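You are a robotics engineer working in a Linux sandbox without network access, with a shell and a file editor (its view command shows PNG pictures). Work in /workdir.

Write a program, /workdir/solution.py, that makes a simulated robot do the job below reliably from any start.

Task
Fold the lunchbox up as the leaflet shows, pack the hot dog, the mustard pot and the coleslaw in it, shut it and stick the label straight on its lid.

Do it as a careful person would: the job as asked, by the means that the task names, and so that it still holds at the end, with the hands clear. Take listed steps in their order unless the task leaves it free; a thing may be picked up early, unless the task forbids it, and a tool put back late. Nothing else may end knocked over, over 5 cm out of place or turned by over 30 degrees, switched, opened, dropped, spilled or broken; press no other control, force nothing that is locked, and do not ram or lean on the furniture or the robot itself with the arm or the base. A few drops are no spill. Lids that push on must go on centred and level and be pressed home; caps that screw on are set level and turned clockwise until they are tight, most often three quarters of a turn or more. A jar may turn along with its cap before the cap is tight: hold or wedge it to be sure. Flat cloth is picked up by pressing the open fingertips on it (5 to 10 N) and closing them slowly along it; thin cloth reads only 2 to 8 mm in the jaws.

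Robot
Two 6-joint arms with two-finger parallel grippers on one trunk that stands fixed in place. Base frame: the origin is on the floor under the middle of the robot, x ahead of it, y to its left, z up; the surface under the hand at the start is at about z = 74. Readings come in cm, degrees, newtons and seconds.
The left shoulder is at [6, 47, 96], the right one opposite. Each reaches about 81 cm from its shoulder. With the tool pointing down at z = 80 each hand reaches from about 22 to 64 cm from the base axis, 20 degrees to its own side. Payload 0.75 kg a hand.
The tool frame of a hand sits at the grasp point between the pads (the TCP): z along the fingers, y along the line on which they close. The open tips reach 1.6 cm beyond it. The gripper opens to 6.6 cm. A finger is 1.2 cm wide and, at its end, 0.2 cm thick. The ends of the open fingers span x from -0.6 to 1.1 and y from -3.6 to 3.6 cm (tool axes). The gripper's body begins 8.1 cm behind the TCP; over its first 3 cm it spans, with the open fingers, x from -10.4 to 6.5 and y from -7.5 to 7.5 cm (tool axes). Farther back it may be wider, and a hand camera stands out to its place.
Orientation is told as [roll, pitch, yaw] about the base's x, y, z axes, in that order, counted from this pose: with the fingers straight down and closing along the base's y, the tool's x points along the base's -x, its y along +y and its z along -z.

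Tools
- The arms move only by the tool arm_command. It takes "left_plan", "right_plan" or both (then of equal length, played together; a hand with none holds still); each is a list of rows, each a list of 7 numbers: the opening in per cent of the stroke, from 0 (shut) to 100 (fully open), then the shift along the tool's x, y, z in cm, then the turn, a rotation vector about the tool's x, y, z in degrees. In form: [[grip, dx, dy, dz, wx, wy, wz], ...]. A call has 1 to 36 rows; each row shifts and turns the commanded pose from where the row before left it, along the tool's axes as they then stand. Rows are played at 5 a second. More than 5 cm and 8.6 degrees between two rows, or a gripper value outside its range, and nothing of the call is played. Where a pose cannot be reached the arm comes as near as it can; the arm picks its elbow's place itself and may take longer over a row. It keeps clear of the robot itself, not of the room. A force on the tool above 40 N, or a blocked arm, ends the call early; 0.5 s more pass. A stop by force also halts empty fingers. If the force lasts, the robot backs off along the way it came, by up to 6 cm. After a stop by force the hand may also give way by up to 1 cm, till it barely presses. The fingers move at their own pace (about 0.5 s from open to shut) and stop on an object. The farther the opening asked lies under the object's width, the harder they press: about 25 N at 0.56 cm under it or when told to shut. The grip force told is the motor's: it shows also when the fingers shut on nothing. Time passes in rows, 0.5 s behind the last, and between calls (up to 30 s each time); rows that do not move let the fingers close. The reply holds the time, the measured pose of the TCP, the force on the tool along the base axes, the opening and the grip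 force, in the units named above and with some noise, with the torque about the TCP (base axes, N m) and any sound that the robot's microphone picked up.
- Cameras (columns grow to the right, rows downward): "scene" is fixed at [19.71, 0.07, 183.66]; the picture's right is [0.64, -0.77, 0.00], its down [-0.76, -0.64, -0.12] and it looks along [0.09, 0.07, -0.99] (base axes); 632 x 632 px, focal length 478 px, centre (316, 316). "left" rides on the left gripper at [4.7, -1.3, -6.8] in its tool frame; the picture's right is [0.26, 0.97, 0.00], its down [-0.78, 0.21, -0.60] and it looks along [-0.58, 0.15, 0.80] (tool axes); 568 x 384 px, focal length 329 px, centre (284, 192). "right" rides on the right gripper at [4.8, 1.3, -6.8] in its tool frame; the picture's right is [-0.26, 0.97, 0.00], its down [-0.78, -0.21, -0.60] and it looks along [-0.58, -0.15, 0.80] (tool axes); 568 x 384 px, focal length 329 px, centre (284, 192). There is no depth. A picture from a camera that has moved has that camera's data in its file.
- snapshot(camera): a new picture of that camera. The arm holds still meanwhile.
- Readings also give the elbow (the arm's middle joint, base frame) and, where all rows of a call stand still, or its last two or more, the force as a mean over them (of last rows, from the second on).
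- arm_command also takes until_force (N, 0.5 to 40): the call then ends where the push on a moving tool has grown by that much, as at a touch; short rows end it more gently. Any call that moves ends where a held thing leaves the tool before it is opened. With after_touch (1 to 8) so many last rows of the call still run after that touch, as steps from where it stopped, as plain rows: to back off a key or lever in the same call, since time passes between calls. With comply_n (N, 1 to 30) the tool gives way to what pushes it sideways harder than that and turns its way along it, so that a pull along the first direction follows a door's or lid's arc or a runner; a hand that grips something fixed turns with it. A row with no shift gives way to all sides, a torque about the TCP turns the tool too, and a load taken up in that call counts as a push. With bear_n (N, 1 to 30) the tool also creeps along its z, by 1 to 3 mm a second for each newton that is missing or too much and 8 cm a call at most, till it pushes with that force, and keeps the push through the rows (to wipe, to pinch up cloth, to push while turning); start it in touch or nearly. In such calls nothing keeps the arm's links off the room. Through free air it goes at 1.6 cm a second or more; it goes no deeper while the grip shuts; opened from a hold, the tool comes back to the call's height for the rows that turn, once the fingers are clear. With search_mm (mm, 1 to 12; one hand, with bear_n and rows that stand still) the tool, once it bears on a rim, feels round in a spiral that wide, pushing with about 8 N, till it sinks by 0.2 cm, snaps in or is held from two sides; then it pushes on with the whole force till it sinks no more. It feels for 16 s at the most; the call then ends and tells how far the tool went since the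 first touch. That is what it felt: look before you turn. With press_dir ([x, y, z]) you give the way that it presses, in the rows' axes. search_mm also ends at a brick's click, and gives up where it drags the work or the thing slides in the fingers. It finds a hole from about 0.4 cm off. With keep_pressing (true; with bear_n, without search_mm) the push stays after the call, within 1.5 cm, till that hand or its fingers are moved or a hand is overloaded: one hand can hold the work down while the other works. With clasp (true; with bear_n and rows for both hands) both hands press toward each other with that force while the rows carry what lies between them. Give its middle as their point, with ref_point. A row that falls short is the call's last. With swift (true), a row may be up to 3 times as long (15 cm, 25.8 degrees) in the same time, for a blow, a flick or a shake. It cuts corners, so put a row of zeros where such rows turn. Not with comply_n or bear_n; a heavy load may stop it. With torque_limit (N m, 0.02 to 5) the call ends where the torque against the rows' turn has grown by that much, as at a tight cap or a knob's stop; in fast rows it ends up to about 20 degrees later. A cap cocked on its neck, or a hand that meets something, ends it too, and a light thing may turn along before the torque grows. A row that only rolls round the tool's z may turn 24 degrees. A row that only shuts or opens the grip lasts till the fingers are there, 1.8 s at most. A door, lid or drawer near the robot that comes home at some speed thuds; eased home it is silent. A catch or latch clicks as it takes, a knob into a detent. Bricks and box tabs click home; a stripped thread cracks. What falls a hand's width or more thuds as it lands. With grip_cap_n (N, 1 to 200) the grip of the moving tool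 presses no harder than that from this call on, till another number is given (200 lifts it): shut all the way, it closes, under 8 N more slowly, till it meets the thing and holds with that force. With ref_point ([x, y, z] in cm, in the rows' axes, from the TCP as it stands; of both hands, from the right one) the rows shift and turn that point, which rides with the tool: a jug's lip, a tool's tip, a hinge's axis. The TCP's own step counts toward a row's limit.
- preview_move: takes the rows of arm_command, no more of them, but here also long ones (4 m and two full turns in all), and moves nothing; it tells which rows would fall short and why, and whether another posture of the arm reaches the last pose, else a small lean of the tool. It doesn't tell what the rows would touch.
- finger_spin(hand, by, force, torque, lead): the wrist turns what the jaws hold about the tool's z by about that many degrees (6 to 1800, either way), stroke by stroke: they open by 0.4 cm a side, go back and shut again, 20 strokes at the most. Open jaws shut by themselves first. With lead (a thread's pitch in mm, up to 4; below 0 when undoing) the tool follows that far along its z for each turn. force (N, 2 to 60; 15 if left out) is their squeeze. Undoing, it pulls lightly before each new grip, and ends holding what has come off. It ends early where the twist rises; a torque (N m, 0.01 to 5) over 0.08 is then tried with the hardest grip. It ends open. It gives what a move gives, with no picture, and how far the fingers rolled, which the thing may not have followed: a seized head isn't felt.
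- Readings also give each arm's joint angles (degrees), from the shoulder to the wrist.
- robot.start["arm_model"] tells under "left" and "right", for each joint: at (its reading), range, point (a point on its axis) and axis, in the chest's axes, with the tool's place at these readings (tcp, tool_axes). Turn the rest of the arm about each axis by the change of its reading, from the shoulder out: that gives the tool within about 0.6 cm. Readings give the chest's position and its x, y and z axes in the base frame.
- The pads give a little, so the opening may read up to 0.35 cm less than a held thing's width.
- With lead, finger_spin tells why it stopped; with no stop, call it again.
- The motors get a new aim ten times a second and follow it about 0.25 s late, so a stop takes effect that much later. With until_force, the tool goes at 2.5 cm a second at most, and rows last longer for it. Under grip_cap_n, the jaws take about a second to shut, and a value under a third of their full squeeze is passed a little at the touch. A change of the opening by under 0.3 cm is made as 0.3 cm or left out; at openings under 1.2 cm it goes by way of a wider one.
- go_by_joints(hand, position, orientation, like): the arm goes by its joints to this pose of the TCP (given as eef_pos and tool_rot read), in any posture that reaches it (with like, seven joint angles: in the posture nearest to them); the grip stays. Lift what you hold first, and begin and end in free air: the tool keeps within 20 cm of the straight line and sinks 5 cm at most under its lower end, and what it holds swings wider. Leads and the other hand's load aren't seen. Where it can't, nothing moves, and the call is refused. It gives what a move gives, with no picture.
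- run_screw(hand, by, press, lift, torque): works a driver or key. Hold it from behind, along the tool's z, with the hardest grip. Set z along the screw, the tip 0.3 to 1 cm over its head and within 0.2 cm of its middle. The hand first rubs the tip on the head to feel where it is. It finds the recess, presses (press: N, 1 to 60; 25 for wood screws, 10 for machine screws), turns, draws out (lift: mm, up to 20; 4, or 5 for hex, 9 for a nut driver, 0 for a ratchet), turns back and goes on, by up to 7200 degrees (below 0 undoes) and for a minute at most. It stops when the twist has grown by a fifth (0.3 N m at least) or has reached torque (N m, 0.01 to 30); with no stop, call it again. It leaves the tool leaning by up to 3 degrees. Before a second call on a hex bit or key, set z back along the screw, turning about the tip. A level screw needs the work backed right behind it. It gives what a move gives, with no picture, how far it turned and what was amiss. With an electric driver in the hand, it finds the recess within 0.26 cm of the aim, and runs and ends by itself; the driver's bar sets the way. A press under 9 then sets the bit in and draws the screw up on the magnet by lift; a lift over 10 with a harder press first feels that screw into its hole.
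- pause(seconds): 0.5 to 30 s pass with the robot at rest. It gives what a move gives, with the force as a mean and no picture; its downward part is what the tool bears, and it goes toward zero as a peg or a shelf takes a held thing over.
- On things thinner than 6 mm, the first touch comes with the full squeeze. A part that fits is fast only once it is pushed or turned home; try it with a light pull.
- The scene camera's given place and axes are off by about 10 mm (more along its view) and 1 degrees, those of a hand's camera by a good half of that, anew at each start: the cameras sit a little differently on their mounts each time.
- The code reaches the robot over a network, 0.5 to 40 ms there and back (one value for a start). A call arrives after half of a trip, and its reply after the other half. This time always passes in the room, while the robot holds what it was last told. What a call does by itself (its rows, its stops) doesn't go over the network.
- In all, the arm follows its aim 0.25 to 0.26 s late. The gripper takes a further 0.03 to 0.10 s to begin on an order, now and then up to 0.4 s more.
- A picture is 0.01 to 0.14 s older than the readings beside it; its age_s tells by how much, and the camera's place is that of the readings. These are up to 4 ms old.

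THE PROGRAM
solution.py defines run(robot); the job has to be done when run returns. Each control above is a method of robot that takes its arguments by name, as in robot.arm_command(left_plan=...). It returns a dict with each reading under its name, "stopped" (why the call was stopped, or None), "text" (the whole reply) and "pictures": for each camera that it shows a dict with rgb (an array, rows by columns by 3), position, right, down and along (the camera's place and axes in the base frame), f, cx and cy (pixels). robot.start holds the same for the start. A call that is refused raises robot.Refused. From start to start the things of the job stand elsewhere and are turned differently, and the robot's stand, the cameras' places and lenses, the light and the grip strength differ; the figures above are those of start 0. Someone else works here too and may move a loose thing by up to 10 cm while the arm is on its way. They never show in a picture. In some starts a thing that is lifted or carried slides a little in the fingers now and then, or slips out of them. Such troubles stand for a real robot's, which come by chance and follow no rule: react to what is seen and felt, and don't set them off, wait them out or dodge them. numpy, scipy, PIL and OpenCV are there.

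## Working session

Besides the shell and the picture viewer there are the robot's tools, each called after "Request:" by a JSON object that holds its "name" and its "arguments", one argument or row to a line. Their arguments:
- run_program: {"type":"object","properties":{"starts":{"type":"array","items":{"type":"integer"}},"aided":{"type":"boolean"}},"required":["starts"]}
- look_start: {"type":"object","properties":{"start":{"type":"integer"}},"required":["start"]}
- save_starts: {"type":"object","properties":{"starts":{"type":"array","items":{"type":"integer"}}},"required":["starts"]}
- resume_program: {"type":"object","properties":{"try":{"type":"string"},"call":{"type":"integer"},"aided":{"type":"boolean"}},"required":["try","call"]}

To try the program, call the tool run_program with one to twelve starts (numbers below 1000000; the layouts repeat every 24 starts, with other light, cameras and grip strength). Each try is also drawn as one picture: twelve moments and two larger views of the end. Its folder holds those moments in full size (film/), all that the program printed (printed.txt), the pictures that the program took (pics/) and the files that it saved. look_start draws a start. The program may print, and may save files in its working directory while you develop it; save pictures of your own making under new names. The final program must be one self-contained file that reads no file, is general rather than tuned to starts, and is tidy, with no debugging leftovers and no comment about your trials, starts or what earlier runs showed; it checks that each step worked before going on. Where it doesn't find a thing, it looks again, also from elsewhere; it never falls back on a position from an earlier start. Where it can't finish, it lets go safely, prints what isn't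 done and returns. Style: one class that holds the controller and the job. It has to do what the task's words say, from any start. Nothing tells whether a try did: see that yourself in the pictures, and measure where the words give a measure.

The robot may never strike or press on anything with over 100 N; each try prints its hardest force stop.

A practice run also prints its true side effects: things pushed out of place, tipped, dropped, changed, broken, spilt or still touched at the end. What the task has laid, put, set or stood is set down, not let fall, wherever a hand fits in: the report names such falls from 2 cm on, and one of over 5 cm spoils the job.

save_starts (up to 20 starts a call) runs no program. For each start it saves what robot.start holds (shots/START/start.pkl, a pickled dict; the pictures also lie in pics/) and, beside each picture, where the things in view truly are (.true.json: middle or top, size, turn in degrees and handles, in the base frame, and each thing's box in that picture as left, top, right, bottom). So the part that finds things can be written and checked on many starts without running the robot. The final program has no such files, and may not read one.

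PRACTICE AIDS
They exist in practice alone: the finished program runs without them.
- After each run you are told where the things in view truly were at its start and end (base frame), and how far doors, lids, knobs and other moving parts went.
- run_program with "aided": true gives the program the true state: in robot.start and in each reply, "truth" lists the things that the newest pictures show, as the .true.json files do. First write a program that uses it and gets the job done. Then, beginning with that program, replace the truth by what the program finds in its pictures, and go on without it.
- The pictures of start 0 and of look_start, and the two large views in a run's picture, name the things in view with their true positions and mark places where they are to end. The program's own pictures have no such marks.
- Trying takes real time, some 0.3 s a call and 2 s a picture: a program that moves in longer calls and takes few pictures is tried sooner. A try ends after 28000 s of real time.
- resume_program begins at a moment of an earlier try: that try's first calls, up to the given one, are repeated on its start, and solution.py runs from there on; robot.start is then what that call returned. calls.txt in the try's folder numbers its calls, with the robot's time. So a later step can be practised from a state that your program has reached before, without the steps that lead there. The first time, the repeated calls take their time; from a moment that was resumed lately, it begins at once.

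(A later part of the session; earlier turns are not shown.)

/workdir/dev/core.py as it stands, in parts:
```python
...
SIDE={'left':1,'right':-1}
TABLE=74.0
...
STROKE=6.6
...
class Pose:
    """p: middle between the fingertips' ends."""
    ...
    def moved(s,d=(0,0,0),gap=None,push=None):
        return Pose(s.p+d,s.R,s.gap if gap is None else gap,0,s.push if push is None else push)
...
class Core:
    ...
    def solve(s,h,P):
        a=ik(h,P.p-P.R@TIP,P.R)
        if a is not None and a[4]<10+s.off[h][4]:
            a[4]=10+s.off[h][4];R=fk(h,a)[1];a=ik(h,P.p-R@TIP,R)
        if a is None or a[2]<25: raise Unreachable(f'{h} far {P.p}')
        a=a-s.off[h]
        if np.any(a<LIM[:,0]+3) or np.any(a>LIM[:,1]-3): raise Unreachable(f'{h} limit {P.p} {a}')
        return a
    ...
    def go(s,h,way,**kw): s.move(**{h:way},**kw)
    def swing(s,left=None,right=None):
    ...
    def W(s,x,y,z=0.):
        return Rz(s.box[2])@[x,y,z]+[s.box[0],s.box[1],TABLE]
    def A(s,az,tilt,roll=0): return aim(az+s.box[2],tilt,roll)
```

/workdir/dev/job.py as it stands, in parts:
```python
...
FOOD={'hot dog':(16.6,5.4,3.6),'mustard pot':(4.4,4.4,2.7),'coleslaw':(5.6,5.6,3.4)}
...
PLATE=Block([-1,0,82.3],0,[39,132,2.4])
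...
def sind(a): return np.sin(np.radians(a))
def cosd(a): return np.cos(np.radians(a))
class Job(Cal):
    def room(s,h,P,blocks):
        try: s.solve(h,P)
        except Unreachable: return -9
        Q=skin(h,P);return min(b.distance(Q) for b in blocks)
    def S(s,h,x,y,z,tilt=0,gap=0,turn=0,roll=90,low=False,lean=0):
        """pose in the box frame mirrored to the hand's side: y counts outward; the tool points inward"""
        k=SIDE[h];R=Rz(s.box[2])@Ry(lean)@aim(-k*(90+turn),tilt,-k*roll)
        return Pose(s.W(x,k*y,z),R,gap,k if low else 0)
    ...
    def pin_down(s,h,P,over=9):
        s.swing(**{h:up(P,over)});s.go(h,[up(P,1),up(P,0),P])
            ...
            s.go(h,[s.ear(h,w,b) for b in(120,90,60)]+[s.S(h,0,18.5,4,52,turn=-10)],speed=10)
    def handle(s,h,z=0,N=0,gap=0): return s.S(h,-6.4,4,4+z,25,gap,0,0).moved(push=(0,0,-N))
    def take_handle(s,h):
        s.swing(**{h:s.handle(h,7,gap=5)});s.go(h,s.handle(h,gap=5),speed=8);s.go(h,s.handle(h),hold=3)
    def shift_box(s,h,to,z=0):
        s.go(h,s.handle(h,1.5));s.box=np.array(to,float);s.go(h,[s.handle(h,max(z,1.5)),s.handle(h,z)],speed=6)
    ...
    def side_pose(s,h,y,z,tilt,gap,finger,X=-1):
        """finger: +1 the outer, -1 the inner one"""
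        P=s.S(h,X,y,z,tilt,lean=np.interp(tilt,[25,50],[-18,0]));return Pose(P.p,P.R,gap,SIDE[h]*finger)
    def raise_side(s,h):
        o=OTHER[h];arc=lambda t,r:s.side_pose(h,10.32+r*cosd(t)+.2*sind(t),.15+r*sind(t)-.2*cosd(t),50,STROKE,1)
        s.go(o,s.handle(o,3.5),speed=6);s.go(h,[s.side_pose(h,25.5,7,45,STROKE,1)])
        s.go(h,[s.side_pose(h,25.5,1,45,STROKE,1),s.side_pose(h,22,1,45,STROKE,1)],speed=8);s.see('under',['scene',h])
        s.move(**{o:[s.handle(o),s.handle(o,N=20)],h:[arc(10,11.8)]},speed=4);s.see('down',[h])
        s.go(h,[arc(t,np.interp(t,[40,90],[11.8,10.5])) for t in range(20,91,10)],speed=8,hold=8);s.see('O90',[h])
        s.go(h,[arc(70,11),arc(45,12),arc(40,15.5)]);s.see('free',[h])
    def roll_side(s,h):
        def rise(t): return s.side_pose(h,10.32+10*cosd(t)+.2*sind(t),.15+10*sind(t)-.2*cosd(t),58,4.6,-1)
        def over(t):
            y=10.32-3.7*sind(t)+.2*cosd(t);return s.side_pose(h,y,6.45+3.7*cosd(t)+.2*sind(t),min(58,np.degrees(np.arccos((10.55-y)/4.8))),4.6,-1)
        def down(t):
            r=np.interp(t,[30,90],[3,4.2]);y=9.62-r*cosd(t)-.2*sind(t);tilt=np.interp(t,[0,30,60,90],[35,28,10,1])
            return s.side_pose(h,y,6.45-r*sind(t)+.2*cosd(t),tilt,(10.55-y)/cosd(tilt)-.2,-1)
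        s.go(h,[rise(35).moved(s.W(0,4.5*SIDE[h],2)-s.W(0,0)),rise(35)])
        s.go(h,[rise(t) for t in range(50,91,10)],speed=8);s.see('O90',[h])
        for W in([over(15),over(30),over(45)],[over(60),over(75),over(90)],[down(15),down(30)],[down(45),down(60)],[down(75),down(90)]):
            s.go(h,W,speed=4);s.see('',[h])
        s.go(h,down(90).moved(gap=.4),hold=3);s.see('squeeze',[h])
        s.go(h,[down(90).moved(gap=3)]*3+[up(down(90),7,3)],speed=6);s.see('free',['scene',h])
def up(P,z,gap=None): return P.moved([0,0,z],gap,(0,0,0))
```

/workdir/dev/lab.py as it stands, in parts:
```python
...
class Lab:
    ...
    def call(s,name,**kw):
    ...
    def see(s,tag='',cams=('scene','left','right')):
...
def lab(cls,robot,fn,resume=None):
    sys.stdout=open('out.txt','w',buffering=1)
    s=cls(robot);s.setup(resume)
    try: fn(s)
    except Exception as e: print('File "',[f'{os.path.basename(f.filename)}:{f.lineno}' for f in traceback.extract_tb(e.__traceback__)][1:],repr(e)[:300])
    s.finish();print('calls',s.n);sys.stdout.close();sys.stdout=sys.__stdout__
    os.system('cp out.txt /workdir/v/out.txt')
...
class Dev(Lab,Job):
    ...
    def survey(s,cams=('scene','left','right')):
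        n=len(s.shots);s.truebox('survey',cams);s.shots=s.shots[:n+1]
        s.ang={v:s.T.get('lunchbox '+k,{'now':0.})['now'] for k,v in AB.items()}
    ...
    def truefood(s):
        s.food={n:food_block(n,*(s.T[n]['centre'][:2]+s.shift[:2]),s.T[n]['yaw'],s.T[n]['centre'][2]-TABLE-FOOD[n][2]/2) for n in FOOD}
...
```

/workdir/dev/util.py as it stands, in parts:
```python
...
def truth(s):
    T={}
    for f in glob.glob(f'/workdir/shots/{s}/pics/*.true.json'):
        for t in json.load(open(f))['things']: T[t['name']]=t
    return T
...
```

```bash
cat /workdir/v/out.txt
```

```text
  CLEAR[198] left/cam/lW=0.0
[198] 363.8 L(10.3 8.3 3.3) e(-1 0 -2) F(-16 4 5) g0.0
  CLEAR[199] left/cam/lW=0.0 left/rail/lW=0.0
[199] 366.6 L(6.6 8.4 5.1) e(2 1 1) F(17 -4 -7) g0.0
  SEE[200] B: 38.9 5.6 74.4 y0 t3 F=92 B=92 lFE=88.9 lBE=88.2 lO=41.9 lW=14.5 rFE=80.6 rBE=81
  CLEAR[201] left/rail/lW=0.0
[201] 369.4 L(9.3 23.9 8.3) e(-1 -1 -0) F(13 -1 -6) g0.0
  SEE[202] B: 38.9 5.6 74.2 y0 t0 F=89.5 B=85.3 lFE=88.9 lW=14.5 rFE=80.6 rBE=81
[203] 371.6 L(-1.1 19.9 3.6) e(-1 -0 -1) F(-6 2 6) g4.6
[204] 374.1 L(-0.9 11.8 8.0) e(1 -0 -1) F(-7 5 4) g4.6
  (back~84)  SEE[205] O90: 38.9 5.6 74.2 y0 t0 F=89.5 lFE=89.5 lBE=89.4 lO=89.1 lT=3.1 lI=2.3 lW=14.5 rFE=80.6 rBE=81
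  CLEAR[206] left/rail/lI=0.1
[206] 375.9 L(-0.9 9.4 7.1) e(1 2 -1) F(-8 8 6) g4.5
  (back~84)  SEE[207] : 38.9 5.6 74.2 y0 t0 F=89.5 lFE=90 lBE=90.2 lO=90.4 lT=32.8 lI=12.4 lW=14.5 rFE=80.6 rBE=81
  CLEAR[208] left/rail/lI=0.0
[208] 377.9 L(-0.6 8.6 5.5) e(1 0 2) F(2 1 6) g4.6
  (back~84)  SEE[209] : 38.9 5.6 74.1 y0 t0 F=89.5 lFE=90.1 lBE=90.2 lO=90.4 lT=77.8 lI=11.5 lW=14.5 rFE=80.6 rBE=81
  CLEAR[210] left/rail/lI=0.0
[210] 379.4 L(-0.5 8.7 4.7) e(3 -0 5) F(5 3 -5) g3.8
  (back~85)  SEE[211] : 39.0 5.5 74.2 y-1 t0 F=89.7 lFE=90 lBE=89.8 lO=90.3 lT=91.7 lI=27.5 lW=14.5 rFE=80.6 rBE=81
  CLEAR[212] left/rail/lI=0.0
[212] 381.4 L(-0.6 9.2 3.3) e(3 1 1) F(-1 2 3) g2.7
  (back~86)  SEE[213] : 39.0 5.4 74.2 y-1 t0 F=89.5 lFE=89.5 lBE=89.4 lO=88.8 lT=96 lI=54.9 lW=14.5 rFE=80.6 rBE=81
[214] 382.4 L(-0.6 9.2 3.2) e(4 -7 9) F(-6 8 13) g2.1
  (back~86)  SEE[215] : 39.0 5.4 74.1 y-1 t0 F=89.4 lFE=89.8 lBE=89.8 lO=90.2 lT=98.5 lI=60.9 lW=14.5 rFE=80.6 rBE=81
[216] 383.8 L(-0.6 9.3 3.2) e(4 -7 9) F(-6 8 13) g2.1
  (back~86)  SEE[217] squeeze: 39.0 5.4 74.1 y-1 t0 F=89.4 lFE=89.7 lBE=89.7 lO=90.1 lT=98.7 lI=60.9 lW=14.5 rFE=80.6 rBE=81
[218] 387.2 L(-1.1 9.8 9.3) e(-1 -2 1) F(-2 3 -7) g3.1
  (back~85)  SEE[220] free: 39.0 5.4 74.2 y-1 t0 F=89.6 lFE=88.9 lBE=84.5 lO=57.3 lT=60.2 lI=33.5 lW=14.5 rFE=80.6 rBE=81
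  (back~85)  SEE[223] survey: 39.0 5.4 74.2 y-1 t0 F=89.6 lFE=88.9 lBE=84.5 lO=57.2 lT=60.2 lI=33.5 lW=14.5 rFE=80.6 rBE=81
  box [38.98  5.7  -0.65] moved [ 0.1  -0.21 -0.48]
calls 223
```

View /workdir/v/see.png

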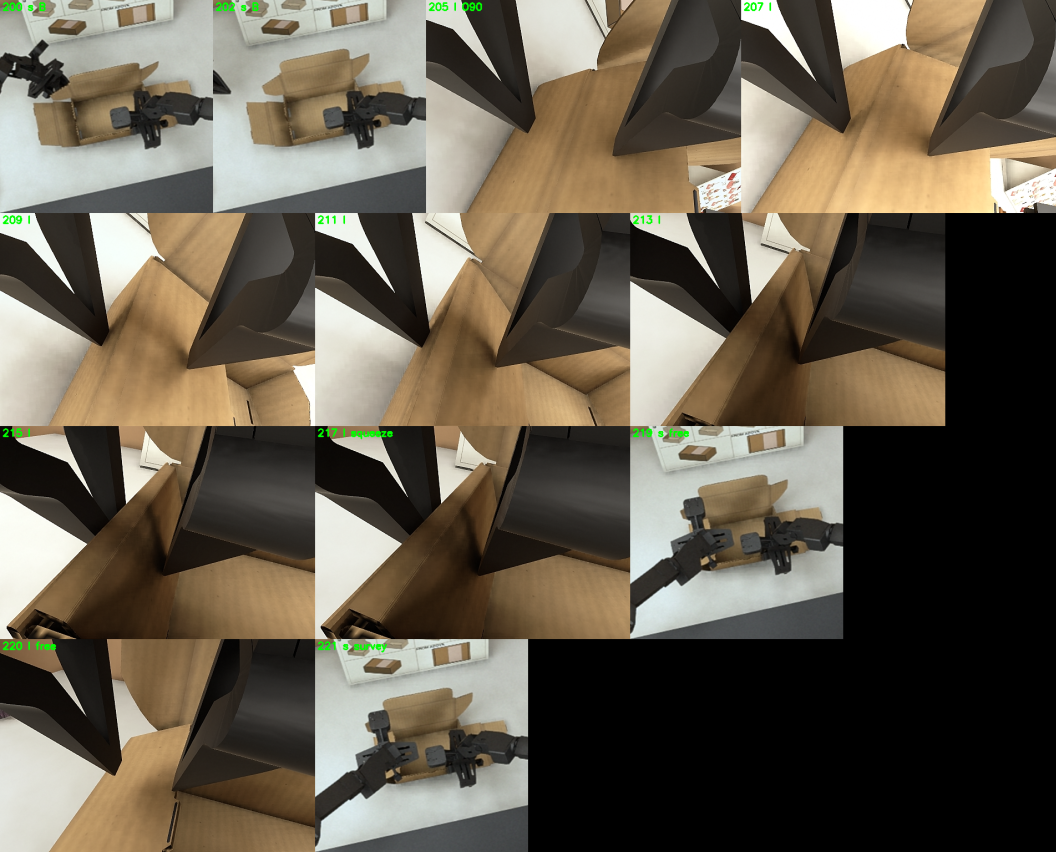

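```bash
cd /workdir && python3 - <<'E'
import sys; sys.path.insert(0,'dev')
from util import *
T=truth(0)
for n in T:
    if 'left inner' in n or 'left wall top' in n or 'left outer' in n or n=='lunchbox': print(n,{k:v for k,v in T[n].items() if k not in('name','box')})
E
cat > solution.py <<'E'
import sys; sys.path.insert(0,'/workdir/dev')
from lab import *
def exp(s):
    h='left';at=lambda z,gap,tilt:s.side_pose(h,10.55,z,tilt,gap,1)
    s.go(h,[at(2.4,3.3,3),at(.8,3.3,0)],speed=4);s.see('low',[h])
    for g,t in((2.6,2),(1.8,5),(0,5)):
        s.go(h,[at(.9,max(g,.9),t).moved(gap=g)],hold=2);s.see(f'{g}',[h])
    s.go(h,[at(.9,.9,0).moved(gap=3)]*3+[up(at(.9,.9,0),8,3)],speed=6);s.see('free',['scene',h])
def run(robot): lab(Dev,robot,exp,('069_start5',213))
E
python3 dev/dry.py 5 | tail -1
```

```text
lunchbox {'centre': [26.1, 6.1, 74.1], 'size': [20.6, 12.8, 0.3], 'yaw': -83.0, 'tilt': 0, 'foot_top_z': [74.0, 74.3]}
lunchbox left inner wall {'centre': [23.6, 26.4, 74.1], 'handles': [[23.4, 28.7, 74.1]], 'moves': 'turns', 'axis': [0.99, 0.12, 0.0], 'pivot': [24.0, 23.3, 74.1], 'now': 0.0, 'shut_open': [90.0, 0.0]}
lunchbox left wall top {'centre': [24.0, 23.0, 74.1], 'moves': 'turns', 'axis': [0.99, 0.12, 0.0], 'pivot': [24.1, 22.6, 74.1], 'now': 0.0, 'shut_open': [90.0, 0.0]}
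lunchbox left outer wall {'centre': [24.4, 19.5, 74.1], 'moves': 'turns', 'axis': [0.99, 0.12, 0.0], 'pivot': [24.8, 16.4, 74.1], 'now': 0.0, 'shut_open': [90.0, 0.0]}
dry ok, 8 s, calls 224
```

Request:
{"name": "resume_program", "arguments": {
  "try": "069_start5",
  "call": 213,
  "aided": true
}}

```text
start 5: the program ran to its end; ended at 396 s after 17 calls; force stops 0; side effects: lunch box front is still touched; picture: runs/070_start5/film.png
truly, at the start (base frame, cm): lunchbox middle [28.4, 3.4, 74.1], turned -85.0 degrees; hot dog middle [28.0, 33.9, 75.8], turned -180.0 degrees; lunchbox inside top [28.8, 3.4, 74.3], turned -85.0 degrees; mustard pot middle [44.0, 47.1, 75.3], turned 131.0 degrees; coleslaw middle [42.8, 35.3, 75.7], turned 57.0 degrees; label middle [31.0, -33.8, 81.5], turned -111.0 degrees; lunchbox right outer wall middle [29.6, -10.1, 74.1], turned to 0.0 degrees (shut 90.0, open 0.0); lunchbox front wall middle [18.9, 2.6, 74.1], turned to 0.0 degrees (shut 90.0, open 0.0); lunchbox back wall middle [37.9, 4.2, 74.1], turned to -0.0 degrees (shut 90.0, open 0.0); lunchbox right wall top middle [29.9, -13.5, 74.1], turned to 0.0 degrees (shut 90.0, open 0.0); lunchbox right front ear middle [20.1, -10.2, 74.1], turned to -0.0 degrees (shut 90.0, open 0.0); lunchbox right back ear middle [38.9, -8.6, 74.1], turned to 0.0 degrees (shut 90.0, open 0.0); lunchbox left inner wall middle [26.6, 23.7, 74.1], turned to 0.0 degrees (shut 90.0, open 0.0); lunchbox right inner wall middle [30.2, -16.9, 74.1], turned to 0.0 degrees (shut 90.0, open 0.0); lunchbox left back ear middle [36.7, 17.0, 74.1], turned to 0.0 degrees (shut 90.0, open 0.0); lunchbox left wall top middle [26.9, 20.3, 74.1], turned to 0.0 degrees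 (shut 90.0, open 0.0)
truly, at the end (base frame, cm): lunchbox middle [38.9, 5.5, 74.2], turned -90.0 degrees; hot dog middle [30.2, 44.8, 75.8], turned -180.0 degrees; lunchbox inside top [39.3, 5.5, 74.3], turned -90.0 degrees; mustard pot middle [44.0, 47.1, 75.3], turned 131.0 degrees; coleslaw middle [52.2, 44.5, 75.7], turned 58.0 degrees; label middle [31.0, -33.8, 81.5], turned -111.0 degrees; lunchbox left wall top middle [39.0, 15.5, 80.6], turned to 70.0 degrees (shut 90.0, open 0.0); lunchbox front wall middle [32.5, 5.5, 77.3], turned to 89.9 degrees (shut 90.0, open 0.0); lunchbox right front ear middle [35.3, -4.9, 77.2], turned to 80.6 degrees (shut 90.0, open 0.0); lunchbox left inner wall middle [39.0, 15.0, 77.6], turned to 105.6 degrees (shut 90.0, open 0.0); lunchbox left outer wall middle [39.0, 15.8, 77.3], turned to 89.6 degrees (shut 90.0, open 0.0); lunchbox left lid wing middle [45.9, 16.9, 86.8], turned to 14.4 degrees (shut 90.0, open 0.0); lunchbox right back ear middle [42.7, -5.0, 77.4], turned to 81.0 degrees (shut 90.0, open 0.0); lunchbox right outer wall middle [38.8, -8.0, 74.2], turned to 0.7 degrees (shut 90.0, open 0.0); lunchbox lid middle [46.4, 5.4, 86.7], turned to -0.5 degrees (shut 90.0, open 0.0); lunchbox back wall middle [45.6, 5.4, 77.3], turned to 85.5 degrees (shut 90.0, open 0.0)
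truly, parts that move: lunchbox right outer wall turns from 90 (shut) to 0 (open) degrees: 0 at the start, 0 to 0.9 on the way, 0.7 at the end; lunchbox front wall turns from 90 (shut) to 0 (open) degrees: 0 at the start, 0 to 92 on the way, 89.9 at the end; lunchbox back wall turns from 90 (shut) to 0 (open) degrees: -0 at the start, -0 to 92 on the way, 85.5 at the end; lunchbox right wall top turns from 90 (shut) to 0 (open) degrees: 0 at the start, 0 to 0.4 on the way, 0.4 at the end; lunchbox right front ear turns from 90 (shut) to 0 (open) degrees: -0 at the start, -0 to 80.6 on the way, 80.6 at the end; lunchbox right back ear turns from 90 (shut) to 0 (open) degrees: 0 at the start, 0 to 81 on the way, 81 at the end; lunchbox left inner wall turns from 90 (shut) to 0 (open) degrees: 0 at the start, 0 to 109.7 on the way, 105.6 at the end; lunchbox right inner wall turns from 90 (shut) to 0 (open) degrees: 0 at the start, 0 to 0 on the way, 0 at the end
```

```bash
grep -v CLEAR /workdir/v/out.txt
```

```text
[214] 383.6 L(-0.9 8.7 0.9) e(1 -1 1) F(-6 7 4) g3.3
  SEE[215] low: 39.0 5.4 74.2 y-1 t0 F=89.5 B=86 lFE=89.5 lBE=89.5 lO=89 lT=97.6 lI=59.8 rFE=80.6 rBE=81
[216] 385.5 L(-1.0 9.1 1.0) e(0 -1 0) F(-0 1 -1) g2.6
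   !! stopped in row 3 (left hand): the held thing left the tool; the commanded pose is now the measured one
[219] 387.8 L(-1.1 9.1 1.0) e(-1 -0 0) F(6 -9 -6) g2.6
  SEE[220] 2.6: 38.9 5.5 74.2 y0 t0 F=89.8 B=85.7 lFE=89.5 lBE=89.4 lO=88.9 lT=87.5 lI=76.5 rFE=80.6 rBE=81
[221] 389.7 L(-1.1 9.6 1.0) e(-0 0 0) F(-1 2 -1) g1.8
   !! stopped in row 3 (left hand): the held thing left the tool; the commanded pose is now the measured one
[224] 392.0 L(-1.1 9.6 1.0) e(-1 1 0) F(5 -6 -5) g1.8
  SEE[225] 1.8: 39.0 5.5 74.2 y0 t0 F=89.9 B=85.6 lFE=89.5 lBE=89.5 lO=89.4 lT=72.7 lI=100 rFE=80.6 rBE=81
[226] 393.2 L(-1.1 9.9 1.0) e(-0 -1 1) F(8 -12 -0) g0.9
  SEE[227] 0: 39.0 5.5 74.2 y-1 t0 F=89.9 B=85.6 lFE=89.6 lBE=89.6 lO=90 lT=70.4 lI=110 rFE=80.6 rBE=81
[228] 396.0 L(-1.0 9.9 9.0) e(0 -1 1) F(-1 2 -7) g3.0
  (back~85)  SEE[230] free: 38.9 5.5 74.2 y0 t0 F=89.9 lFE=89.6 lBE=89.5 lO=89.6 lT=70 lI=106 lW=14.4 rFE=80.6 rBE=81
calls 230
```

```bash
cd /workdir && cat > solution.py <<'E'
import sys; sys.path.insert(0,'/workdir/dev')
from lab import *
def exp(s):
    h='left';at=lambda z,gap,tilt:s.side_pose(h,10.55,z,tilt,gap,1)
    s.go(h,[at(.5,.9,0).moved(gap=0,push=(0,0,-18))],hold=3,grip_cap_n=8);s.see('down',[h])
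    s.go(h,[at(.5,.9,0).moved(gap=3)]*4+[up(at(.9,.9,0),8,3)],speed=6,grip_cap_n=200);s.see('free',['scene',h])
def run(robot): lab(Dev,robot,exp,('070_start5',227))
E
python3 dev/dry.py 5 | tail -1
```

```text
dry ok, 5 s, calls 232
```

Request:
{"name": "resume_program", "arguments": {
  "try": "070_start5",
  "call": 227,
  "aided": true
}}

```text
start 5: the program ran to its end; ended at 399 s after 5 calls; force stops 0; side effects: lunch box front is still touched; picture: runs/071_start5/film.png
truly, at the start (base frame, cm): lunchbox middle [28.4, 3.4, 74.1], turned -85.0 degrees; hot dog middle [28.0, 33.9, 75.8], turned -180.0 degrees; lunchbox inside top [28.8, 3.4, 74.3], turned -85.0 degrees; mustard pot middle [44.0, 47.1, 75.3], turned 131.0 degrees; coleslaw middle [42.8, 35.3, 75.7], turned 57.0 degrees; label middle [31.0, -33.8, 81.5], turned -111.0 degrees; lunchbox right outer wall middle [29.6, -10.1, 74.1], turned to 0.0 degrees (shut 90.0, open 0.0); lunchbox front wall middle [18.9, 2.6, 74.1], turned to 0.0 degrees (shut 90.0, open 0.0); lunchbox back wall middle [37.9, 4.2, 74.1], turned to -0.0 degrees (shut 90.0, open 0.0); lunchbox right wall top middle [29.9, -13.5, 74.1], turned to 0.0 degrees (shut 90.0, open 0.0); lunchbox right front ear middle [20.1, -10.2, 74.1], turned to -0.0 degrees (shut 90.0, open 0.0); lunchbox right back ear middle [38.9, -8.6, 74.1], turned to 0.0 degrees (shut 90.0, open 0.0); lunchbox left inner wall middle [26.6, 23.7, 74.1], turned to 0.0 degrees (shut 90.0, open 0.0); lunchbox right inner wall middle [30.2, -16.9, 74.1], turned to 0.0 degrees (shut 90.0, open 0.0); lunchbox left back ear middle [36.7, 17.0, 74.1], turned to 0.0 degrees (shut 90.0, open 0.0); lunchbox left wall top middle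 [26.9, 20.3, 74.1], turned to 0.0 degrees (shut 90.0, open 0.0)
truly, at the end (base frame, cm): lunchbox middle [39.0, 5.4, 74.2], turned -91.0 degrees; hot dog middle [30.2, 44.8, 75.8], turned -180.0 degrees; lunchbox inside top [39.4, 5.4, 74.3], turned -91.0 degrees; mustard pot middle [44.0, 47.1, 75.3], turned 131.0 degrees; coleslaw middle [52.2, 44.5, 75.7], turned 58.0 degrees; label middle [31.0, -33.8, 81.5], turned -111.0 degrees; lunchbox left wall top middle [39.1, 15.4, 80.5], turned to 81.1 degrees (shut 90.0, open 0.0); lunchbox front wall middle [32.6, 5.5, 77.3], turned to 90.0 degrees (shut 90.0, open 0.0); lunchbox right front ear middle [35.3, -5.0, 77.2], turned to 80.6 degrees (shut 90.0, open 0.0); lunchbox left inner wall middle [39.1, 15.0, 77.5], turned to 98.2 degrees (shut 90.0, open 0.0); lunchbox left outer wall middle [39.2, 15.7, 77.3], turned to 89.6 degrees (shut 90.0, open 0.0); lunchbox left lid wing middle [45.5, 16.8, 86.8], turned to 14.4 degrees (shut 90.0, open 0.0); lunchbox right back ear middle [42.5, -5.1, 77.3], turned to 81.0 degrees (shut 90.0, open 0.0); lunchbox right outer wall middle [38.8, -8.1, 74.2], turned to 0.6 degrees (shut 90.0, open 0.0); lunchbox lid middle [45.9, 5.3, 86.7], turned to -0.5 degrees (shut 90.0, open 0.0); lunchbox back wall middle [45.5, 5.3, 77.3], turned to 87.9 degrees (shut 90.0, open 0.0)
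truly, parts that move: lunchbox right outer wall turns from 90 (shut) to 0 (open) degrees: 0 at the start, 0 to 0.7 on the way, 0.6 at the end; lunchbox front wall turns from 90 (shut) to 0 (open) degrees: 0 at the start, 0 to 90 on the way, 90 at the end; lunchbox back wall turns from 90 (shut) to 0 (open) degrees: -0 at the start, -0 to 87.9 on the way, 87.9 at the end; lunchbox right wall top turns from 90 (shut) to 0 (open) degrees: 0 at the start, 0 to 0.4 on the way, 0.4 at the end; lunchbox right front ear turns from 90 (shut) to 0 (open) degrees: -0 at the start, -0 to 80.6 on the way, 80.6 at the end; lunchbox right back ear turns from 90 (shut) to 0 (open) degrees: 0 at the start, 0 to 81 on the way, 81 at the end; lunchbox left inner wall turns from 90 (shut) to 0 (open) degrees: 0 at the start, 0 to 109.7 on the way, 98.2 at the end; lunchbox right inner wall turns from 90 (shut) to 0 (open) degrees: 0 at the start, 0 to 0 on the way, 0 at the end
```

```bash
grep -v CLEAR /workdir/v/out.txt
```

```text
[228] 395.2 L(-1.1 9.8 0.4) e(-1 -2 -1) F(-7 5 20) g0.9
   !! heard: click, click
  SEE[229] down: 39.0 5.5 74.1 y-1 t0 F=89.8 B=87.7 lFE=89.6 lO=89.7 lT=81.1 lI=99.2 lW=14.4 rFE=80.6 rBE=81
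[230] 398.8 L(-1.0 9.9 9.0) e(-0 -1 1) F(-1 2 -7) g3.0
  SEE[232] free: 39.0 5.4 74.2 y-1 t0 F=90 B=87.9 lFE=89.6 lO=89.6 lT=81.1 lI=98.2 lW=14.4 rFE=80.6 rBE=81
calls 232
```

```bash
cd /workdir && python3 - <<'E'
t=open('dev/job.py').read()
a=t.index("        s.go(h,[rise(t) for t in range(50,91,10)]");b=t.index("def up(P,z,gap=None)")
t=t[:a]+'''        at=lambda z,gap,tilt:s.side_pose(h,10.55,z,tilt,gap,1)
        s.go(h,[rise(t) for t in range(50,91,10)],speed=8)
        s.go(h,[over(t) for t in range(15,91,15)],speed=5);s.see('over',[h])
        s.go(h,[down(t) for t in(15,30,45)]+[at(2.4,3.3,3),at(.8,3.3,0)],speed=4);s.see('low',[h])
        s.go(h,at(1,.9,5).moved(gap=0),speed=2,hold=3);s.see('squeeze',[h])
        s.go(h,at(.5,.9,0).moved(gap=0,push=(0,0,-18)),hold=3,grip_cap_n=8);s.see('down',[h])
        s.go(h,[at(.6,.9,0).moved(gap=3)]*2+[up(at(.9,.9,0),8,3)],speed=8,grip_cap_n=200)
    def leave_handle(s,h):
        s.go(h,[s.handle(h),s.handle(h,gap=4),s.handle(h,gap=4),s.handle(h,gap=4),s.handle(h,7,gap=4)])
    def aside(s,h): return s.S(h,-3,21,12,35,STROKE,-10)
'''+t[b:]
open('dev/job.py','w').write(t)
E
cat > solution.py <<'E'
import sys; sys.path.insert(0,'/workdir/dev')
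from lab import *
def exp(s):
    s.survey();s.go('left',s.aside('left'));s.leave_handle('right');s.swing(right=s.aside('right'));s.take_handle('left');s.shift_box('left',[38,12,0])
    s.raise_side('right');s.roll_side('right');s.survey()
def run(robot): lab(Dev,robot,exp,('071_start5',232))
E
python3 dev/dry.py 5
```

```text
  CLEAR[240] left/rail/lI=0.0
  CLEAR[241] left/rail/lI=0.0
  CLEAR[242] left/rail/lI=0.3
  CLEAR[243] left/cam/lI=0.4 left/rail/lI=0.0
  CLEAR[244] left/rail/lI=0.1
  CLEAR[249] left/rail/lI=0.0
dry ok, 50 s, calls 268
```

Request:
{"name": "resume_program", "arguments": {
  "try": "071_start5",
  "call": 232,
  "aided": true
}}

```text
start 5: the program ran to its end; ended at 452 s after 36 calls; force stops 0; side effects: lunch box front is still touched; picture: runs/072_start5/film.png
truly, at the start (base frame, cm): lunchbox middle [28.4, 3.4, 74.1], turned -85.0 degrees; hot dog middle [28.0, 33.9, 75.8], turned -180.0 degrees; lunchbox inside top [28.8, 3.4, 74.3], turned -85.0 degrees; mustard pot middle [44.0, 47.1, 75.3], turned 131.0 degrees; coleslaw middle [42.8, 35.3, 75.7], turned 57.0 degrees; label middle [31.0, -33.8, 81.5], turned -111.0 degrees; lunchbox right outer wall middle [29.6, -10.1, 74.1], turned to 0.0 degrees (shut 90.0, open 0.0); lunchbox front wall middle [18.9, 2.6, 74.1], turned to 0.0 degrees (shut 90.0, open 0.0); lunchbox back wall middle [37.9, 4.2, 74.1], turned to -0.0 degrees (shut 90.0, open 0.0); lunchbox right wall top middle [29.9, -13.5, 74.1], turned to 0.0 degrees (shut 90.0, open 0.0); lunchbox right front ear middle [20.1, -10.2, 74.1], turned to -0.0 degrees (shut 90.0, open 0.0); lunchbox right back ear middle [38.9, -8.6, 74.1], turned to 0.0 degrees (shut 90.0, open 0.0); lunchbox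 left inner wall middle [26.6, 23.7, 74.1], turned to 0.0 degrees (shut 90.0, open 0.0); lunchbox right inner wall middle [30.2, -16.9, 74.1], turned to 0.0 degrees (shut 90.0, open 0.0); lunchbox left back ear middle [36.7, 17.0, 74.1], turned to 0.0 degrees (shut 90.0, open 0.0); lunchbox left wall top middle [26.9, 20.3, 74.1], turned to 0.0 degrees (shut 90.0, open 0.0)
truly, at the end (base frame, cm): lunchbox middle [37.9, 11.8, 74.2], turned -91.0 degrees; hot dog middle [30.2, 44.8, 75.8], turned -180.0 degrees; lunchbox inside top [38.3, 11.8, 74.3], turned -91.0 degrees; mustard pot middle [44.0, 47.1, 75.3], turned 131.0 degrees; coleslaw middle [52.2, 44.5, 75.7], turned 58.0 degrees; label middle [31.0, -33.8, 81.5], turned -111.0 degrees; lunchbox right wall top middle [37.7, 1.8, 80.5], turned to 82.9 degrees (shut 90.0, open 0.0); lunchbox front wall middle [31.5, 12.0, 77.3], turned to 89.7 degrees (shut 90.0, open 0.0); lunchbox left front ear middle [34.6, 21.9, 77.2], turned to 89.6 degrees (shut 90.0, open 0.0); lunchbox right inner wall middle [37.7, 2.2, 77.4], turned to 96.4 degrees (shut 90.0, open 0.0); lunchbox right outer wall middle [37.7, 1.5, 77.3], turned to 89.6 degrees (shut 90.0, open 0.0); lunchbox left inner wall middle [38.1, 21.5, 77.5], turned to 98.1 degrees (shut 90.0, open 0.0); lunchbox left wall top middle [38.1, 21.9, 80.5], turned to 81.1 degrees (shut 90.0, open 0.0); lunchbox right lid wing middle [45.1, 0.3, 86.8], turned to -18.8 degrees (shut 90.0, open 0.0); lunchbox lid middle [44.5, 11.7, 86.7], turned to -0.4 degrees (shut 90.0, open 0.0); lunchbox back wall middle [44.4, 11.7, 77.3], turned to 89.2 degrees (shut 90.0, open 0.0)
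truly, parts that move: lunchbox right outer wall turns from 90 (shut) to 0 (open) degrees: 0 at the start, 0 to 90.4 on the way, 89.6 at the end; lunchbox front wall turns from 90 (shut) to 0 (open) degrees: 0 at the start, 0 to 90 on the way, 89.7 at the end; lunchbox back wall turns from 90 (shut) to 0 (open) degrees: -0 at the start, -0 to 89.2 on the way, 89.2 at the end; lunchbox right wall top turns from 90 (shut) to 0 (open) degrees: 0 at the start, 0 to 99.2 on the way, 82.9 at the end; lunchbox right front ear turns from 90 (shut) to 0 (open) degrees: -0 at the start, -0 to 90 on the way, 89.6 at the end; lunchbox right back ear turns from 90 (shut) to 0 (open) degrees: 0 at the start, 0 to 90 on the way, 89.6 at the end; lunchbox left inner wall turns from 90 (shut) to 0 (open) degrees: 0 at the start, 0 to 109.7 on the way, 98.1 at the end; lunchbox right inner wall turns from 90 (shut) to 0 (open) degrees: 0 at the start, 0 to 109.9 on the way, 96.4 at the end
```

```bash
cat /workdir/v/out.txt
```

```text
  SEE[235] survey: 39.0 5.4 74.2 y-1 t0 F=90 B=87.9 lO=89.6 lT=81.1 lI=98.2 lW=14.4 rFE=80.6 rBE=81
  box [38.97  5.67 -0.7 ] moved [ 0.1  -0.24 -0.53]
[236] 401.4 L(-3.1 21.0 12.0) e(-1 -0 -0) F(8 -5 -4) g6.6
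[237] 404.2 R(-6.4 -4.0 11.0) e(0 0 0) F(-1 -2 -6) g4.0
[238] 409.2 R(-2.9 -21.1 12.0) e(1 -1 -0) F(9 8 -4) g6.6
[239] 413.9 L(-6.3 4.0 10.9) e(1 -0 -1) F(-8 9 0) g5.0
[240] 415.6 L(-6.7 3.9 3.9) e(-3 -1 -1) F(2 -3 4) g5.0
[241] 417.1 L(-6.6 4.0 3.8) e(-2 -0 -2) F(-3 2 6) g0.2
[242] 417.9 L(-6.4 4.0 5.4) e(-0 -0 -1) F(-2 3 -7) g0.2
[243] 420.0 L(-6.5 4.2 3.8) e(-1 2 -2) F(1 -0 5) g0.2
[244] 421.2 L(-6.3 4.1 7.4) e(1 1 -1) F(-2 1 -8) g0.2
[245] 422.6 R(-1.1 -23.1 9.4) e(0 -0 -0) F(-8 -5 4) g6.6
[246] 424.6 R(-1.2 -19.6 3.3) e(-0 -0 -1) F(-8 -7 5) g6.6
  SEE[248] under: 38.3 11.7 77.9 y0 t1 F=89.8 B=88 lO=89.6 lT=81.1 lI=98.1 rFE=80.6 rBE=80.9
[249] 427.0 L(-6.5 4.1 3.7) e(-1 1 -3) F(1 -2 22) g0.2 R(-1.0 -19.7 4.5) e(-0 1 -1) F(-7 -5 5) g6.6
  SEE[250] down: 38.0 11.8 74.2 y-1 t0 F=89.8 B=88 lBE=89.6 lO=89.6 lT=81.1 lI=98.1 rFE=80.6 rBE=80.9 rO=8.4 rT=3.8 rI=3.3
[251] 432.5 R(-0.9 -8.4 13.2) e(1 -0 -0) F(-7 -10 2) g6.6
  (back~88)  SEE[252] O90: 38.0 11.8 74.2 y-1 t0 F=88.9 lO=89.6 lT=81.1 lI=98.1 rFE=89.1 rBE=89 rO=83.6 rT=6.6 rI=5.8 rW=-18.8
[253] 434.4 R(-1.1 -20.1 12.5) e(-1 0 -1) F(9 7 -6) g6.6
  SEE[254] free: 38.0 11.8 74.2 y-1 t0 F=89 B=87.8 lBE=89.6 lO=89.6 lT=81.1 lI=98.1 rO=41 rW=-18.8
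[255] 436.5 R(-1.1 -19.9 3.6) e(-1 -0 -1) F(-7 -5 5) g4.6
[256] 439.0 R(-0.9 -11.8 8.0) e(1 -0 -2) F(-8 -9 4) g4.6
[257] 441.4 R(-0.6 -8.4 5.8) e(2 2 5) F(-6 -11 5) g4.7
  (back~88)  SEE[258] over: 38.0 11.9 74.1 y-1 t0 F=89.1 lBE=89.6 lO=89.6 lT=81.1 lI=98.1 rFE=90 rBE=90 rO=90.4 rT=71.4 rI=12.2 rW=-18.8
[259] 444.7 R(-1.0 -8.5 1.1) e(0 3 3) F(-9 -17 5) g3.4
  SEE[260] low: 38.0 11.9 74.2 y-1 t0 F=89.2 B=87.9 lO=89.6 lT=81.1 lI=98.1 rFE=89.7 rBE=89.7 rO=90.2 rT=99.2 rI=56.5
[261] 446.9 R(-1.0 -9.7 1.2) e(0 3 2) F(8 16 -7) g0.9
  SEE[262] squeeze: 38.0 11.9 74.2 y-1 t0 F=89.4 B=87.9 lO=89.6 lT=81.1 lI=98.1 rFE=89.6 rBE=89.6 rO=90 rT=70.2 rI=110 rW=-18.8
[263] 448.9 R(-1.2 -9.8 0.4) e(-2 2 -1) F(-4 -9 18) g0.9
   !! heard: click, click
  SEE[264] down: 37.9 11.8 74.1 y-1 t0 F=89.4 B=89 lO=89.6 lT=81.1 lI=98.1 rFE=89.6 rBE=89.6 rO=89.7 rT=82.9 rI=97.4 rW=-18.8
[265] 451.7 R(-1.2 -10.0 8.9) e(-2 -0 -0) F(-0 -4 -6) g3.0
  SEE[268] survey: 37.9 11.8 74.2 y-1 t0 F=89.7 B=89.2 lFE=89.6 lO=89.6 lT=81.1 lI=98.1 rFE=89.6 rO=89.6 rT=82.9 rI=96.4 rW=-18.8
  box [37.85 12.11 -1.02] moved [-0.15  0.11 -1.02]
calls 268
```

View /workdir/v/see.png

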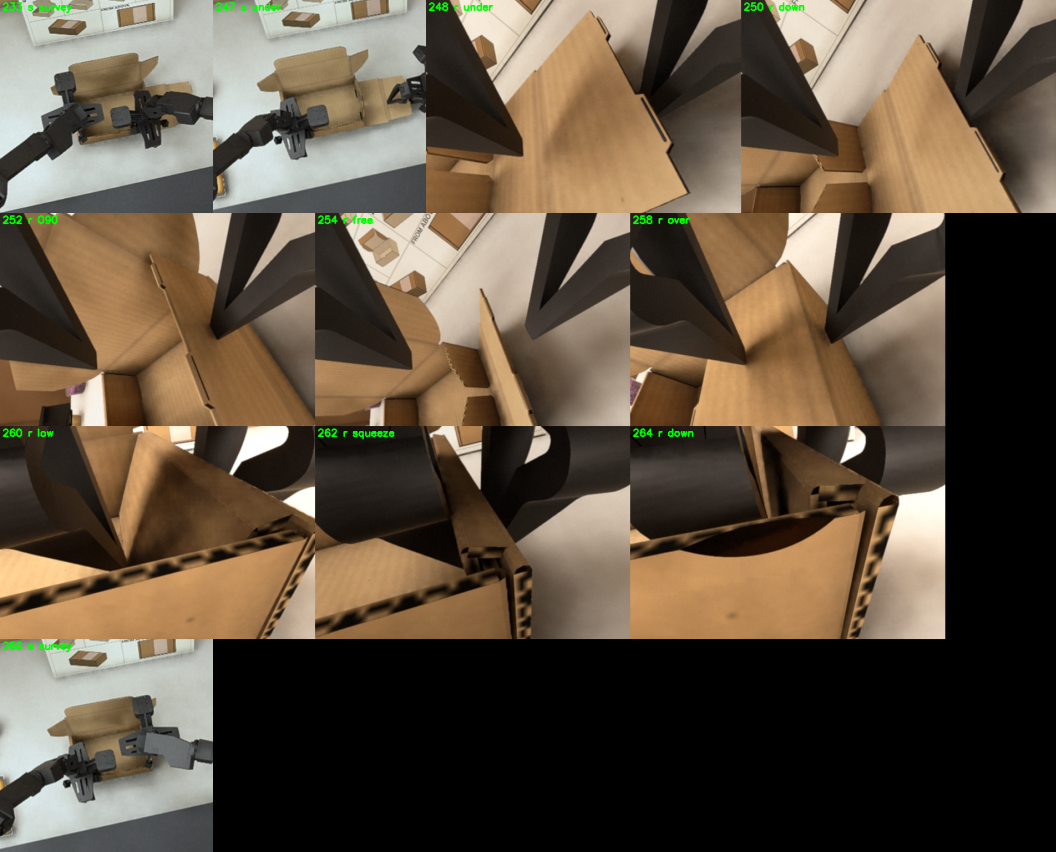

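```bash
cd /workdir && python3 - <<'E'
t=open('dev/job.py').read()
t=t.replace("return s.S(h,-6.4,4,4+z,25,gap,0,0)","return s.S(h,-6.4,5.3,4.3+z,33,gap,0,0)")
t=t.replace("def up(P,z,gap=None)",'''    def pack(s,n):
        h='left';b=s.food[n];X,Y,az,tilt={'hot dog':(-.2,0,90,0),'coleslaw':(-2.25,3.6,0,14),'mustard pot':(-2,-4,0,14)}[n]
        others=[PLATE]+[o for m,o in s.food.items() if m!=n];best=(-9,None)
        for yaw in (b.yaw+np.array([0,180]) if n=='hot dog' else np.arange(0,360,15)):
            R=aim(yaw,tilt);P=Pose(b.c+[0,0,1.0-b.size[2]/2]+R[:,2]*[1,1,0],R,STROKE);r=min(1.5,s.room(h,P,others),s.room(h,up(P,7),others))
            if r>0:
                sc=r-.003*abs(s.solve(h,P)[5]+45)
                if sc>best[0]: best=(sc,P)
        P=best[1];R=s.A(az,tilt);Q=Pose(s.W(X,Y,1.3)+R[:,2]*[1,1,0],R,min(STROKE,b.size[1]+.8))
        s.swing(left=up(P,11));s.go(h,P,speed=8);s.go(h,up(P,0,0),hold=6,grip_cap_n=5);s.see('held',[h])
        s.go(h,up(P,8,0),speed=8);front=s.W(-2.5,0)-s.W(0,0);s.swing(left=up(Q,7.5,0).moved(front))
        s.go(h,[up(Q,7,0),up(Q,1,0),up(Q,-.1,0)],speed=6);s.go(h,Q,hold=3);s.see('put',[h]);s.go(h,up(Q,3.5),speed=6,grip_cap_n=200)
        if n=='hot dog':
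            at=lambda x,z,lean:Pose(s.W(x,0,z),Rz(s.box[2])@Ry(-lean)@aim(az,0))
            s.go(h,[at(-.5,5,0)]*2+[at(-4,5,0),at(-4,1.8,0),at(-2,1.8,3),at(.55,1.8,9),at(-.7,1.8,5)],speed=5);s.see('pushed',[h])
        s.go(h,up(s.goal[h],TABLE+11-s.goal[h].p[2]).moved(front*.4));del s.food[n]
def up(P,z,gap=None)''')
open('dev/job.py','w').write(t)
E
cat > solution.py <<'E'
import sys; sys.path.insert(0,'/workdir/dev')
from lab import *
def exp(s):
    s.go('right',s.aside('right'));G=s.goal['left'];s.go('left',[up(G,0,4)]*6+[up(G,7,4)]);s.swing(left=s.aside('left'));s.take_handle('right');s.go('right',s.handle('right',N=12))
    s.truefood();s.pack('hot dog');s.leave_handle('right');s.go('right',s.handle('right',8,gap=4).moved([0,-12,0]));s.pack('coleslaw');s.pack('mustard pot');s.swing(left=s.aside('left'));s.survey()
    for n in FOOD: print(n,(s.T[n]['centre']-s.W(0,0)+np.r_[s.shift[:2],0])@Rz(s.box[2]),s.T[n]['yaw'],s.T[n].get('tilt'))
def run(robot): lab(Dev,robot,exp,('072_start5',268))
E
python3 dev/dry.py 5
```

```text
  CLEAR[281] left/rail/T=0.0 left/rail/Lid=0.2 L-R/rail/d405=0.7 L-R/motor/d405=0.8 L-R/f+1/d405=0.9
  CLEAR[282] L-R/motor/d405=0.1 L-R/rail/d405=0.7 L-R/f+1/d405=1.0 left/rail/Lid=0.0 left/rail/T=0.0
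  CLEAR[283] left/rail/Lid=0.0 L-R/motor/d405=0.1
  CLEAR[285] left/rail/Lid=0.0 L-R/motor/d405=0.1 L-R/rail/d405=0.9
  CLEAR[286] left/rail/Lid=0.0 L-R/motor/d405=0.1 L-R/rail/d405=0.7 L-R/cam/f-1=0.4 L-R/wrist/d405=0.8
  CLEAR[288] L-R/motor/d405=0.1 L-R/wrist/d405=1.1 L-R/f+1/d405=0.7 L-R/rail/d405=0.9
  CLEAR[289] L-R/f+1/d405=0.7 L-R/rail/d405=0.7 L-R/motor/d405=0.1 L-R/cam/f-1=0.9 L-R/wrist/d405=1.1
  CLEAR[291] left/rail/T=0.0 left/motor/T=0.0 left/cam/Lid=0.0 left/cam/T=0.0
  CLEAR[296] left/rail/Lid=0.0 left/rail/T=0.0 left/rail/lW=0.2 left/d405/T=0.0
  CLEAR[307] left/rail/T=0.0 left/motor/T=0.2 left/rail/Lid=0.2 left/d405/T=0.0
  CLEAR[313] left/d405/T=0.0
dry ok, 84 s, calls 316
```

```bash
cd /workdir && python3 - <<'E'
t=open('dev/job.py').read()
t=t.replace("s.swing(left=up(Q,7.5,0).moved(front))\n","via=Pose([s.box[0]-5,40,TABLE+10],R);s.swing(left=via);s.go(h,up(Q,7.5,0).moved(front))\n")
t=t.replace("s.go(h,up(s.goal[h],TABLE+11-s.goal[h].p[2]).moved(front*.4));del s.food[n]","s.go(h,[Pose(s.W(-3,Y,9),R,s.goal[h].gap),via.moved(gap=STROKE)]);del s.food[n]")
t=t.replace("def up(P,z,gap=None)",'''    def ridge(s,h,N=15): return s.S(h,-1.5,9.65,6.95,45,STROKE,0,0).moved(push=(0,0,-N))
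    def fold_wing(s,h,top=155,seconds=8):
        def at(a,r=3.8):
            x=6.45-r*sind(a)+.25*cosd(a);P=s.S(h,x,9.2+r*cosd(a)+.25*sind(a),11.5,70,0,np.interp(a,[0,80],[22,0]),0)
            return Pose(P.p,P.R,4.8 if a<100 else 6.6-x,-np.sign(P.R[:,1]@Rz(s.box[2])[:,0]))
        out=s.W(0,8*SIDE[h])-s.W(0,0)
        s.swing(**{h:at(30).moved(out)});s.go(h,[at(-35).moved(out),at(-35)])
        s.go(h,[at(a) for a in range(-15,46,15)],speed=5);s.see('45',['scene',h])
        s.go(h,[at(a) for a in range(60,91,15)],speed=5);s.see('90',[h])
        s.go(h,[at(a) for a in(105,120,135,top)],speed=5,hold=2);s.see('top',[h]);s.call('pause',seconds=seconds)
        s.go(h,[at(135),at(110),at(80),at(80).moved(out)],speed=8);s.see('free',['scene',h])
def up(P,z,gap=None)''')
open('dev/job.py','w').write(t)
E
cat > solution.py <<'E'
import sys; sys.path.insert(0,'/workdir/dev')
from lab import *
def exp(s):
    s.go('right',s.aside('right'));s.fold_wing('right')
    G=s.goal['left'];s.go('left',[up(G,0,4)]*6+[up(G,7,4)]);s.swing(left=s.aside('left'));s.survey();s.pin_down('right',s.ridge('right'),4)
    s.truefood();s.pack('hot dog');s.pack('coleslaw');s.pack('mustard pot');s.survey()
    for n in FOOD: print(n,(s.T[n]['centre']-s.W(0,0)+np.r_[s.shift[:2],0])@Rz(s.box[2]),s.T[n]['yaw'],s.T[n].get('tilt'))
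def run(robot): lab(Dev,robot,exp,('072_start5',268))
E
python3 dev/dry.py 5
```

```text
  CLEAR[277] right/rail/rW=0.3
  CLEAR[297] left/d405/lI=0.0
  CLEAR[298] left/d405/lI=0.0
  CLEAR[300] left/d405/lI=0.4
  CLEAR[301] left/d405/lI=0.0
  CLEAR[311] left/rail/lI=0.0
  CLEAR[312] left/rail/lI=0.0
  CLEAR[314] left/rail/lI=0.0
  CLEAR[322] L-R/rail/d405=0.0
  CLEAR[323] L-R/rail/d405=0.0 L-R/rail/f+1=0.0
  CLEAR[324] L-R/f-1/f+1=0.0 L-R/rail/f+1=0.0
  CLEAR[326] L-R/rail/f+1=0.0 L-R/f-1/f+1=0.2
  CLEAR[327] L-R/rail/d405=0.3
dry ok, 99 s, calls 330
```

```bash
cd /workdir && sed -i "s/s.pack('hot dog');s.pack/s.pack('hot dog');s.go('right',[s.ridge('right',0),up(s.ridge('right'),4).moved([0,-10,0])]);s.pack/" solution.py && python3 dev/dry.py 5 | grep -v lI
```

```text
  CLEAR[277] right/rail/rW=0.3
dry ok, 101 s, calls 331
```

Request:
{"name": "resume_program", "arguments": {
  "try": "072_start5",
  "call": 268,
  "aided": true
}}

```text
start 5: the program ran to its end; ended at 568 s after 63 calls; force stops 0; side effects: none; picture: runs/073_start5/film.png
truly, at the start (base frame, cm): lunchbox middle [28.4, 3.4, 74.1], turned -85.0 degrees; hot dog middle [28.0, 33.9, 75.8], turned -180.0 degrees; lunchbox inside top [28.8, 3.4, 74.3], turned -85.0 degrees; mustard pot middle [44.0, 47.1, 75.3], turned 131.0 degrees; coleslaw middle [42.8, 35.3, 75.7], turned 57.0 degrees; label middle [31.0, -33.8, 81.5], turned -111.0 degrees; lunchbox right outer wall middle [29.6, -10.1, 74.1], turned to 0.0 degrees (shut 90.0, open 0.0); lunchbox front wall middle [18.9, 2.6, 74.1], turned to 0.0 degrees (shut 90.0, open 0.0); lunchbox back wall middle [37.9, 4.2, 74.1], turned to -0.0 degrees (shut 90.0, open 0.0); lunchbox right wall top middle [29.9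, -13.5, 74.1], turned to 0.0 degrees (shut 90.0, open 0.0); lunchbox right front ear middle [20.1, -10.2, 74.1], turned to -0.0 degrees (shut 90.0, open 0.0); lunchbox right back ear middle [38.9, -8.6, 74.1], turned to 0.0 degrees (shut 90.0, open 0.0); lunchbox left inner wall middle [26.6, 23.7, 74.1], turned to 0.0 degrees (shut 90.0, open 0.0); lunchbox right inner wall middle [30.2, -16.9, 74.1], turned to 0.0 degrees (shut 90.0, open 0.0); lunchbox left back ear middle [36.7, 17.0, 74.1], turned to 0.0 degrees (shut 90.0, open 0.0); lunchbox left wall top middle [26.9, 20.3, 74.1], turned to 0.0 degrees (shut 90.0, open 0.0)
truly, at the end (base frame, cm): lunchbox middle [37.3, 11.9, 74.1], turned -95.0 degrees; hot dog middle [39.9, 10.8, 76.1], turned -92.0 degrees; lunchbox inside top [37.7, 11.8, 74.3], turned -95.0 degrees; mustard pot middle [34.5, 7.5, 75.6], turned 95.0 degrees; coleslaw middle [34.8, 14.7, 76.0], turned 25.0 degrees; label middle [31.0, -33.8, 81.5], turned -111.0 degrees; lunchbox right lid wing middle [41.8, -0.1, 86.8], turned to 15.7 degrees (shut 90.0, open 0.0); lunchbox right wall top middle [36.4, 1.9, 80.5], turned to 83.3 degrees (shut 90.0, open 0.0); lunchbox right outer wall middle [36.3, 1.6, 77.3], turned to 89.6 degrees (shut 90.0, open 0.0); lunchbox right inner wall middle [36.4, 2.3, 77.4], turned to 96.0 degrees (shut 90.0, open 0.0); lunchbox left wall top middle [38.2, 21.9, 80.5], turned to 81.7 degrees (shut 90.0, open 0.0); lunchbox left front ear middle [34.6, 22.2, 77.2], turned to 89.6 degrees (shut 90.0, open 0.0); lunchbox left outer wall middle [38.2, 22.2, 77.3], turned to 89.6 degrees (shut 90.0, open 0.0); lunchbox left lid wing middle [44.0, 22.8, 86.8], turned to 14.0 degrees (shut 90.0, open 0.0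); lunchbox left inner wall middle [38.1, 21.5, 77.4], turned to 97.6 degrees (shut 90.0, open 0.0); lunchbox left back ear middle [41.7, 21.5, 77.2], turned to 89.6 degrees (shut 90.0, open 0.0)
truly, parts that move: lunchbox right outer wall turns from 90 (shut) to 0 (open) degrees: 0 at the start, 0 to 90.4 on the way, 89.6 at the end; lunchbox front wall turns from 90 (shut) to 0 (open) degrees: 0 at the start, 0 to 91.2 on the way, 89.2 at the end; lunchbox back wall turns from 90 (shut) to 0 (open) degrees: -0 at the start, -0 to 91.2 on the way, 89.3 at the end; lunchbox right wall top turns from 90 (shut) to 0 (open) degrees: 0 at the start, 0 to 99.2 on the way, 83.3 at the end; lunchbox right front ear turns from 90 (shut) to 0 (open) degrees: -0 at the start, -0 to 90 on the way, 89.6 at the end; lunchbox right back ear turns from 90 (shut) to 0 (open) degrees: 0 at the start, 0 to 90 on the way, 89.6 at the end; lunchbox left inner wall turns from 90 (shut) to 0 (open) degrees: 0 at the start, 0 to 98.2 on the way, 97.6 at the end; lunchbox right inner wall turns from 90 (shut) to 0 (open) degrees: 0 at the start, 0 to 109.9 on the way, 96 at the end
```

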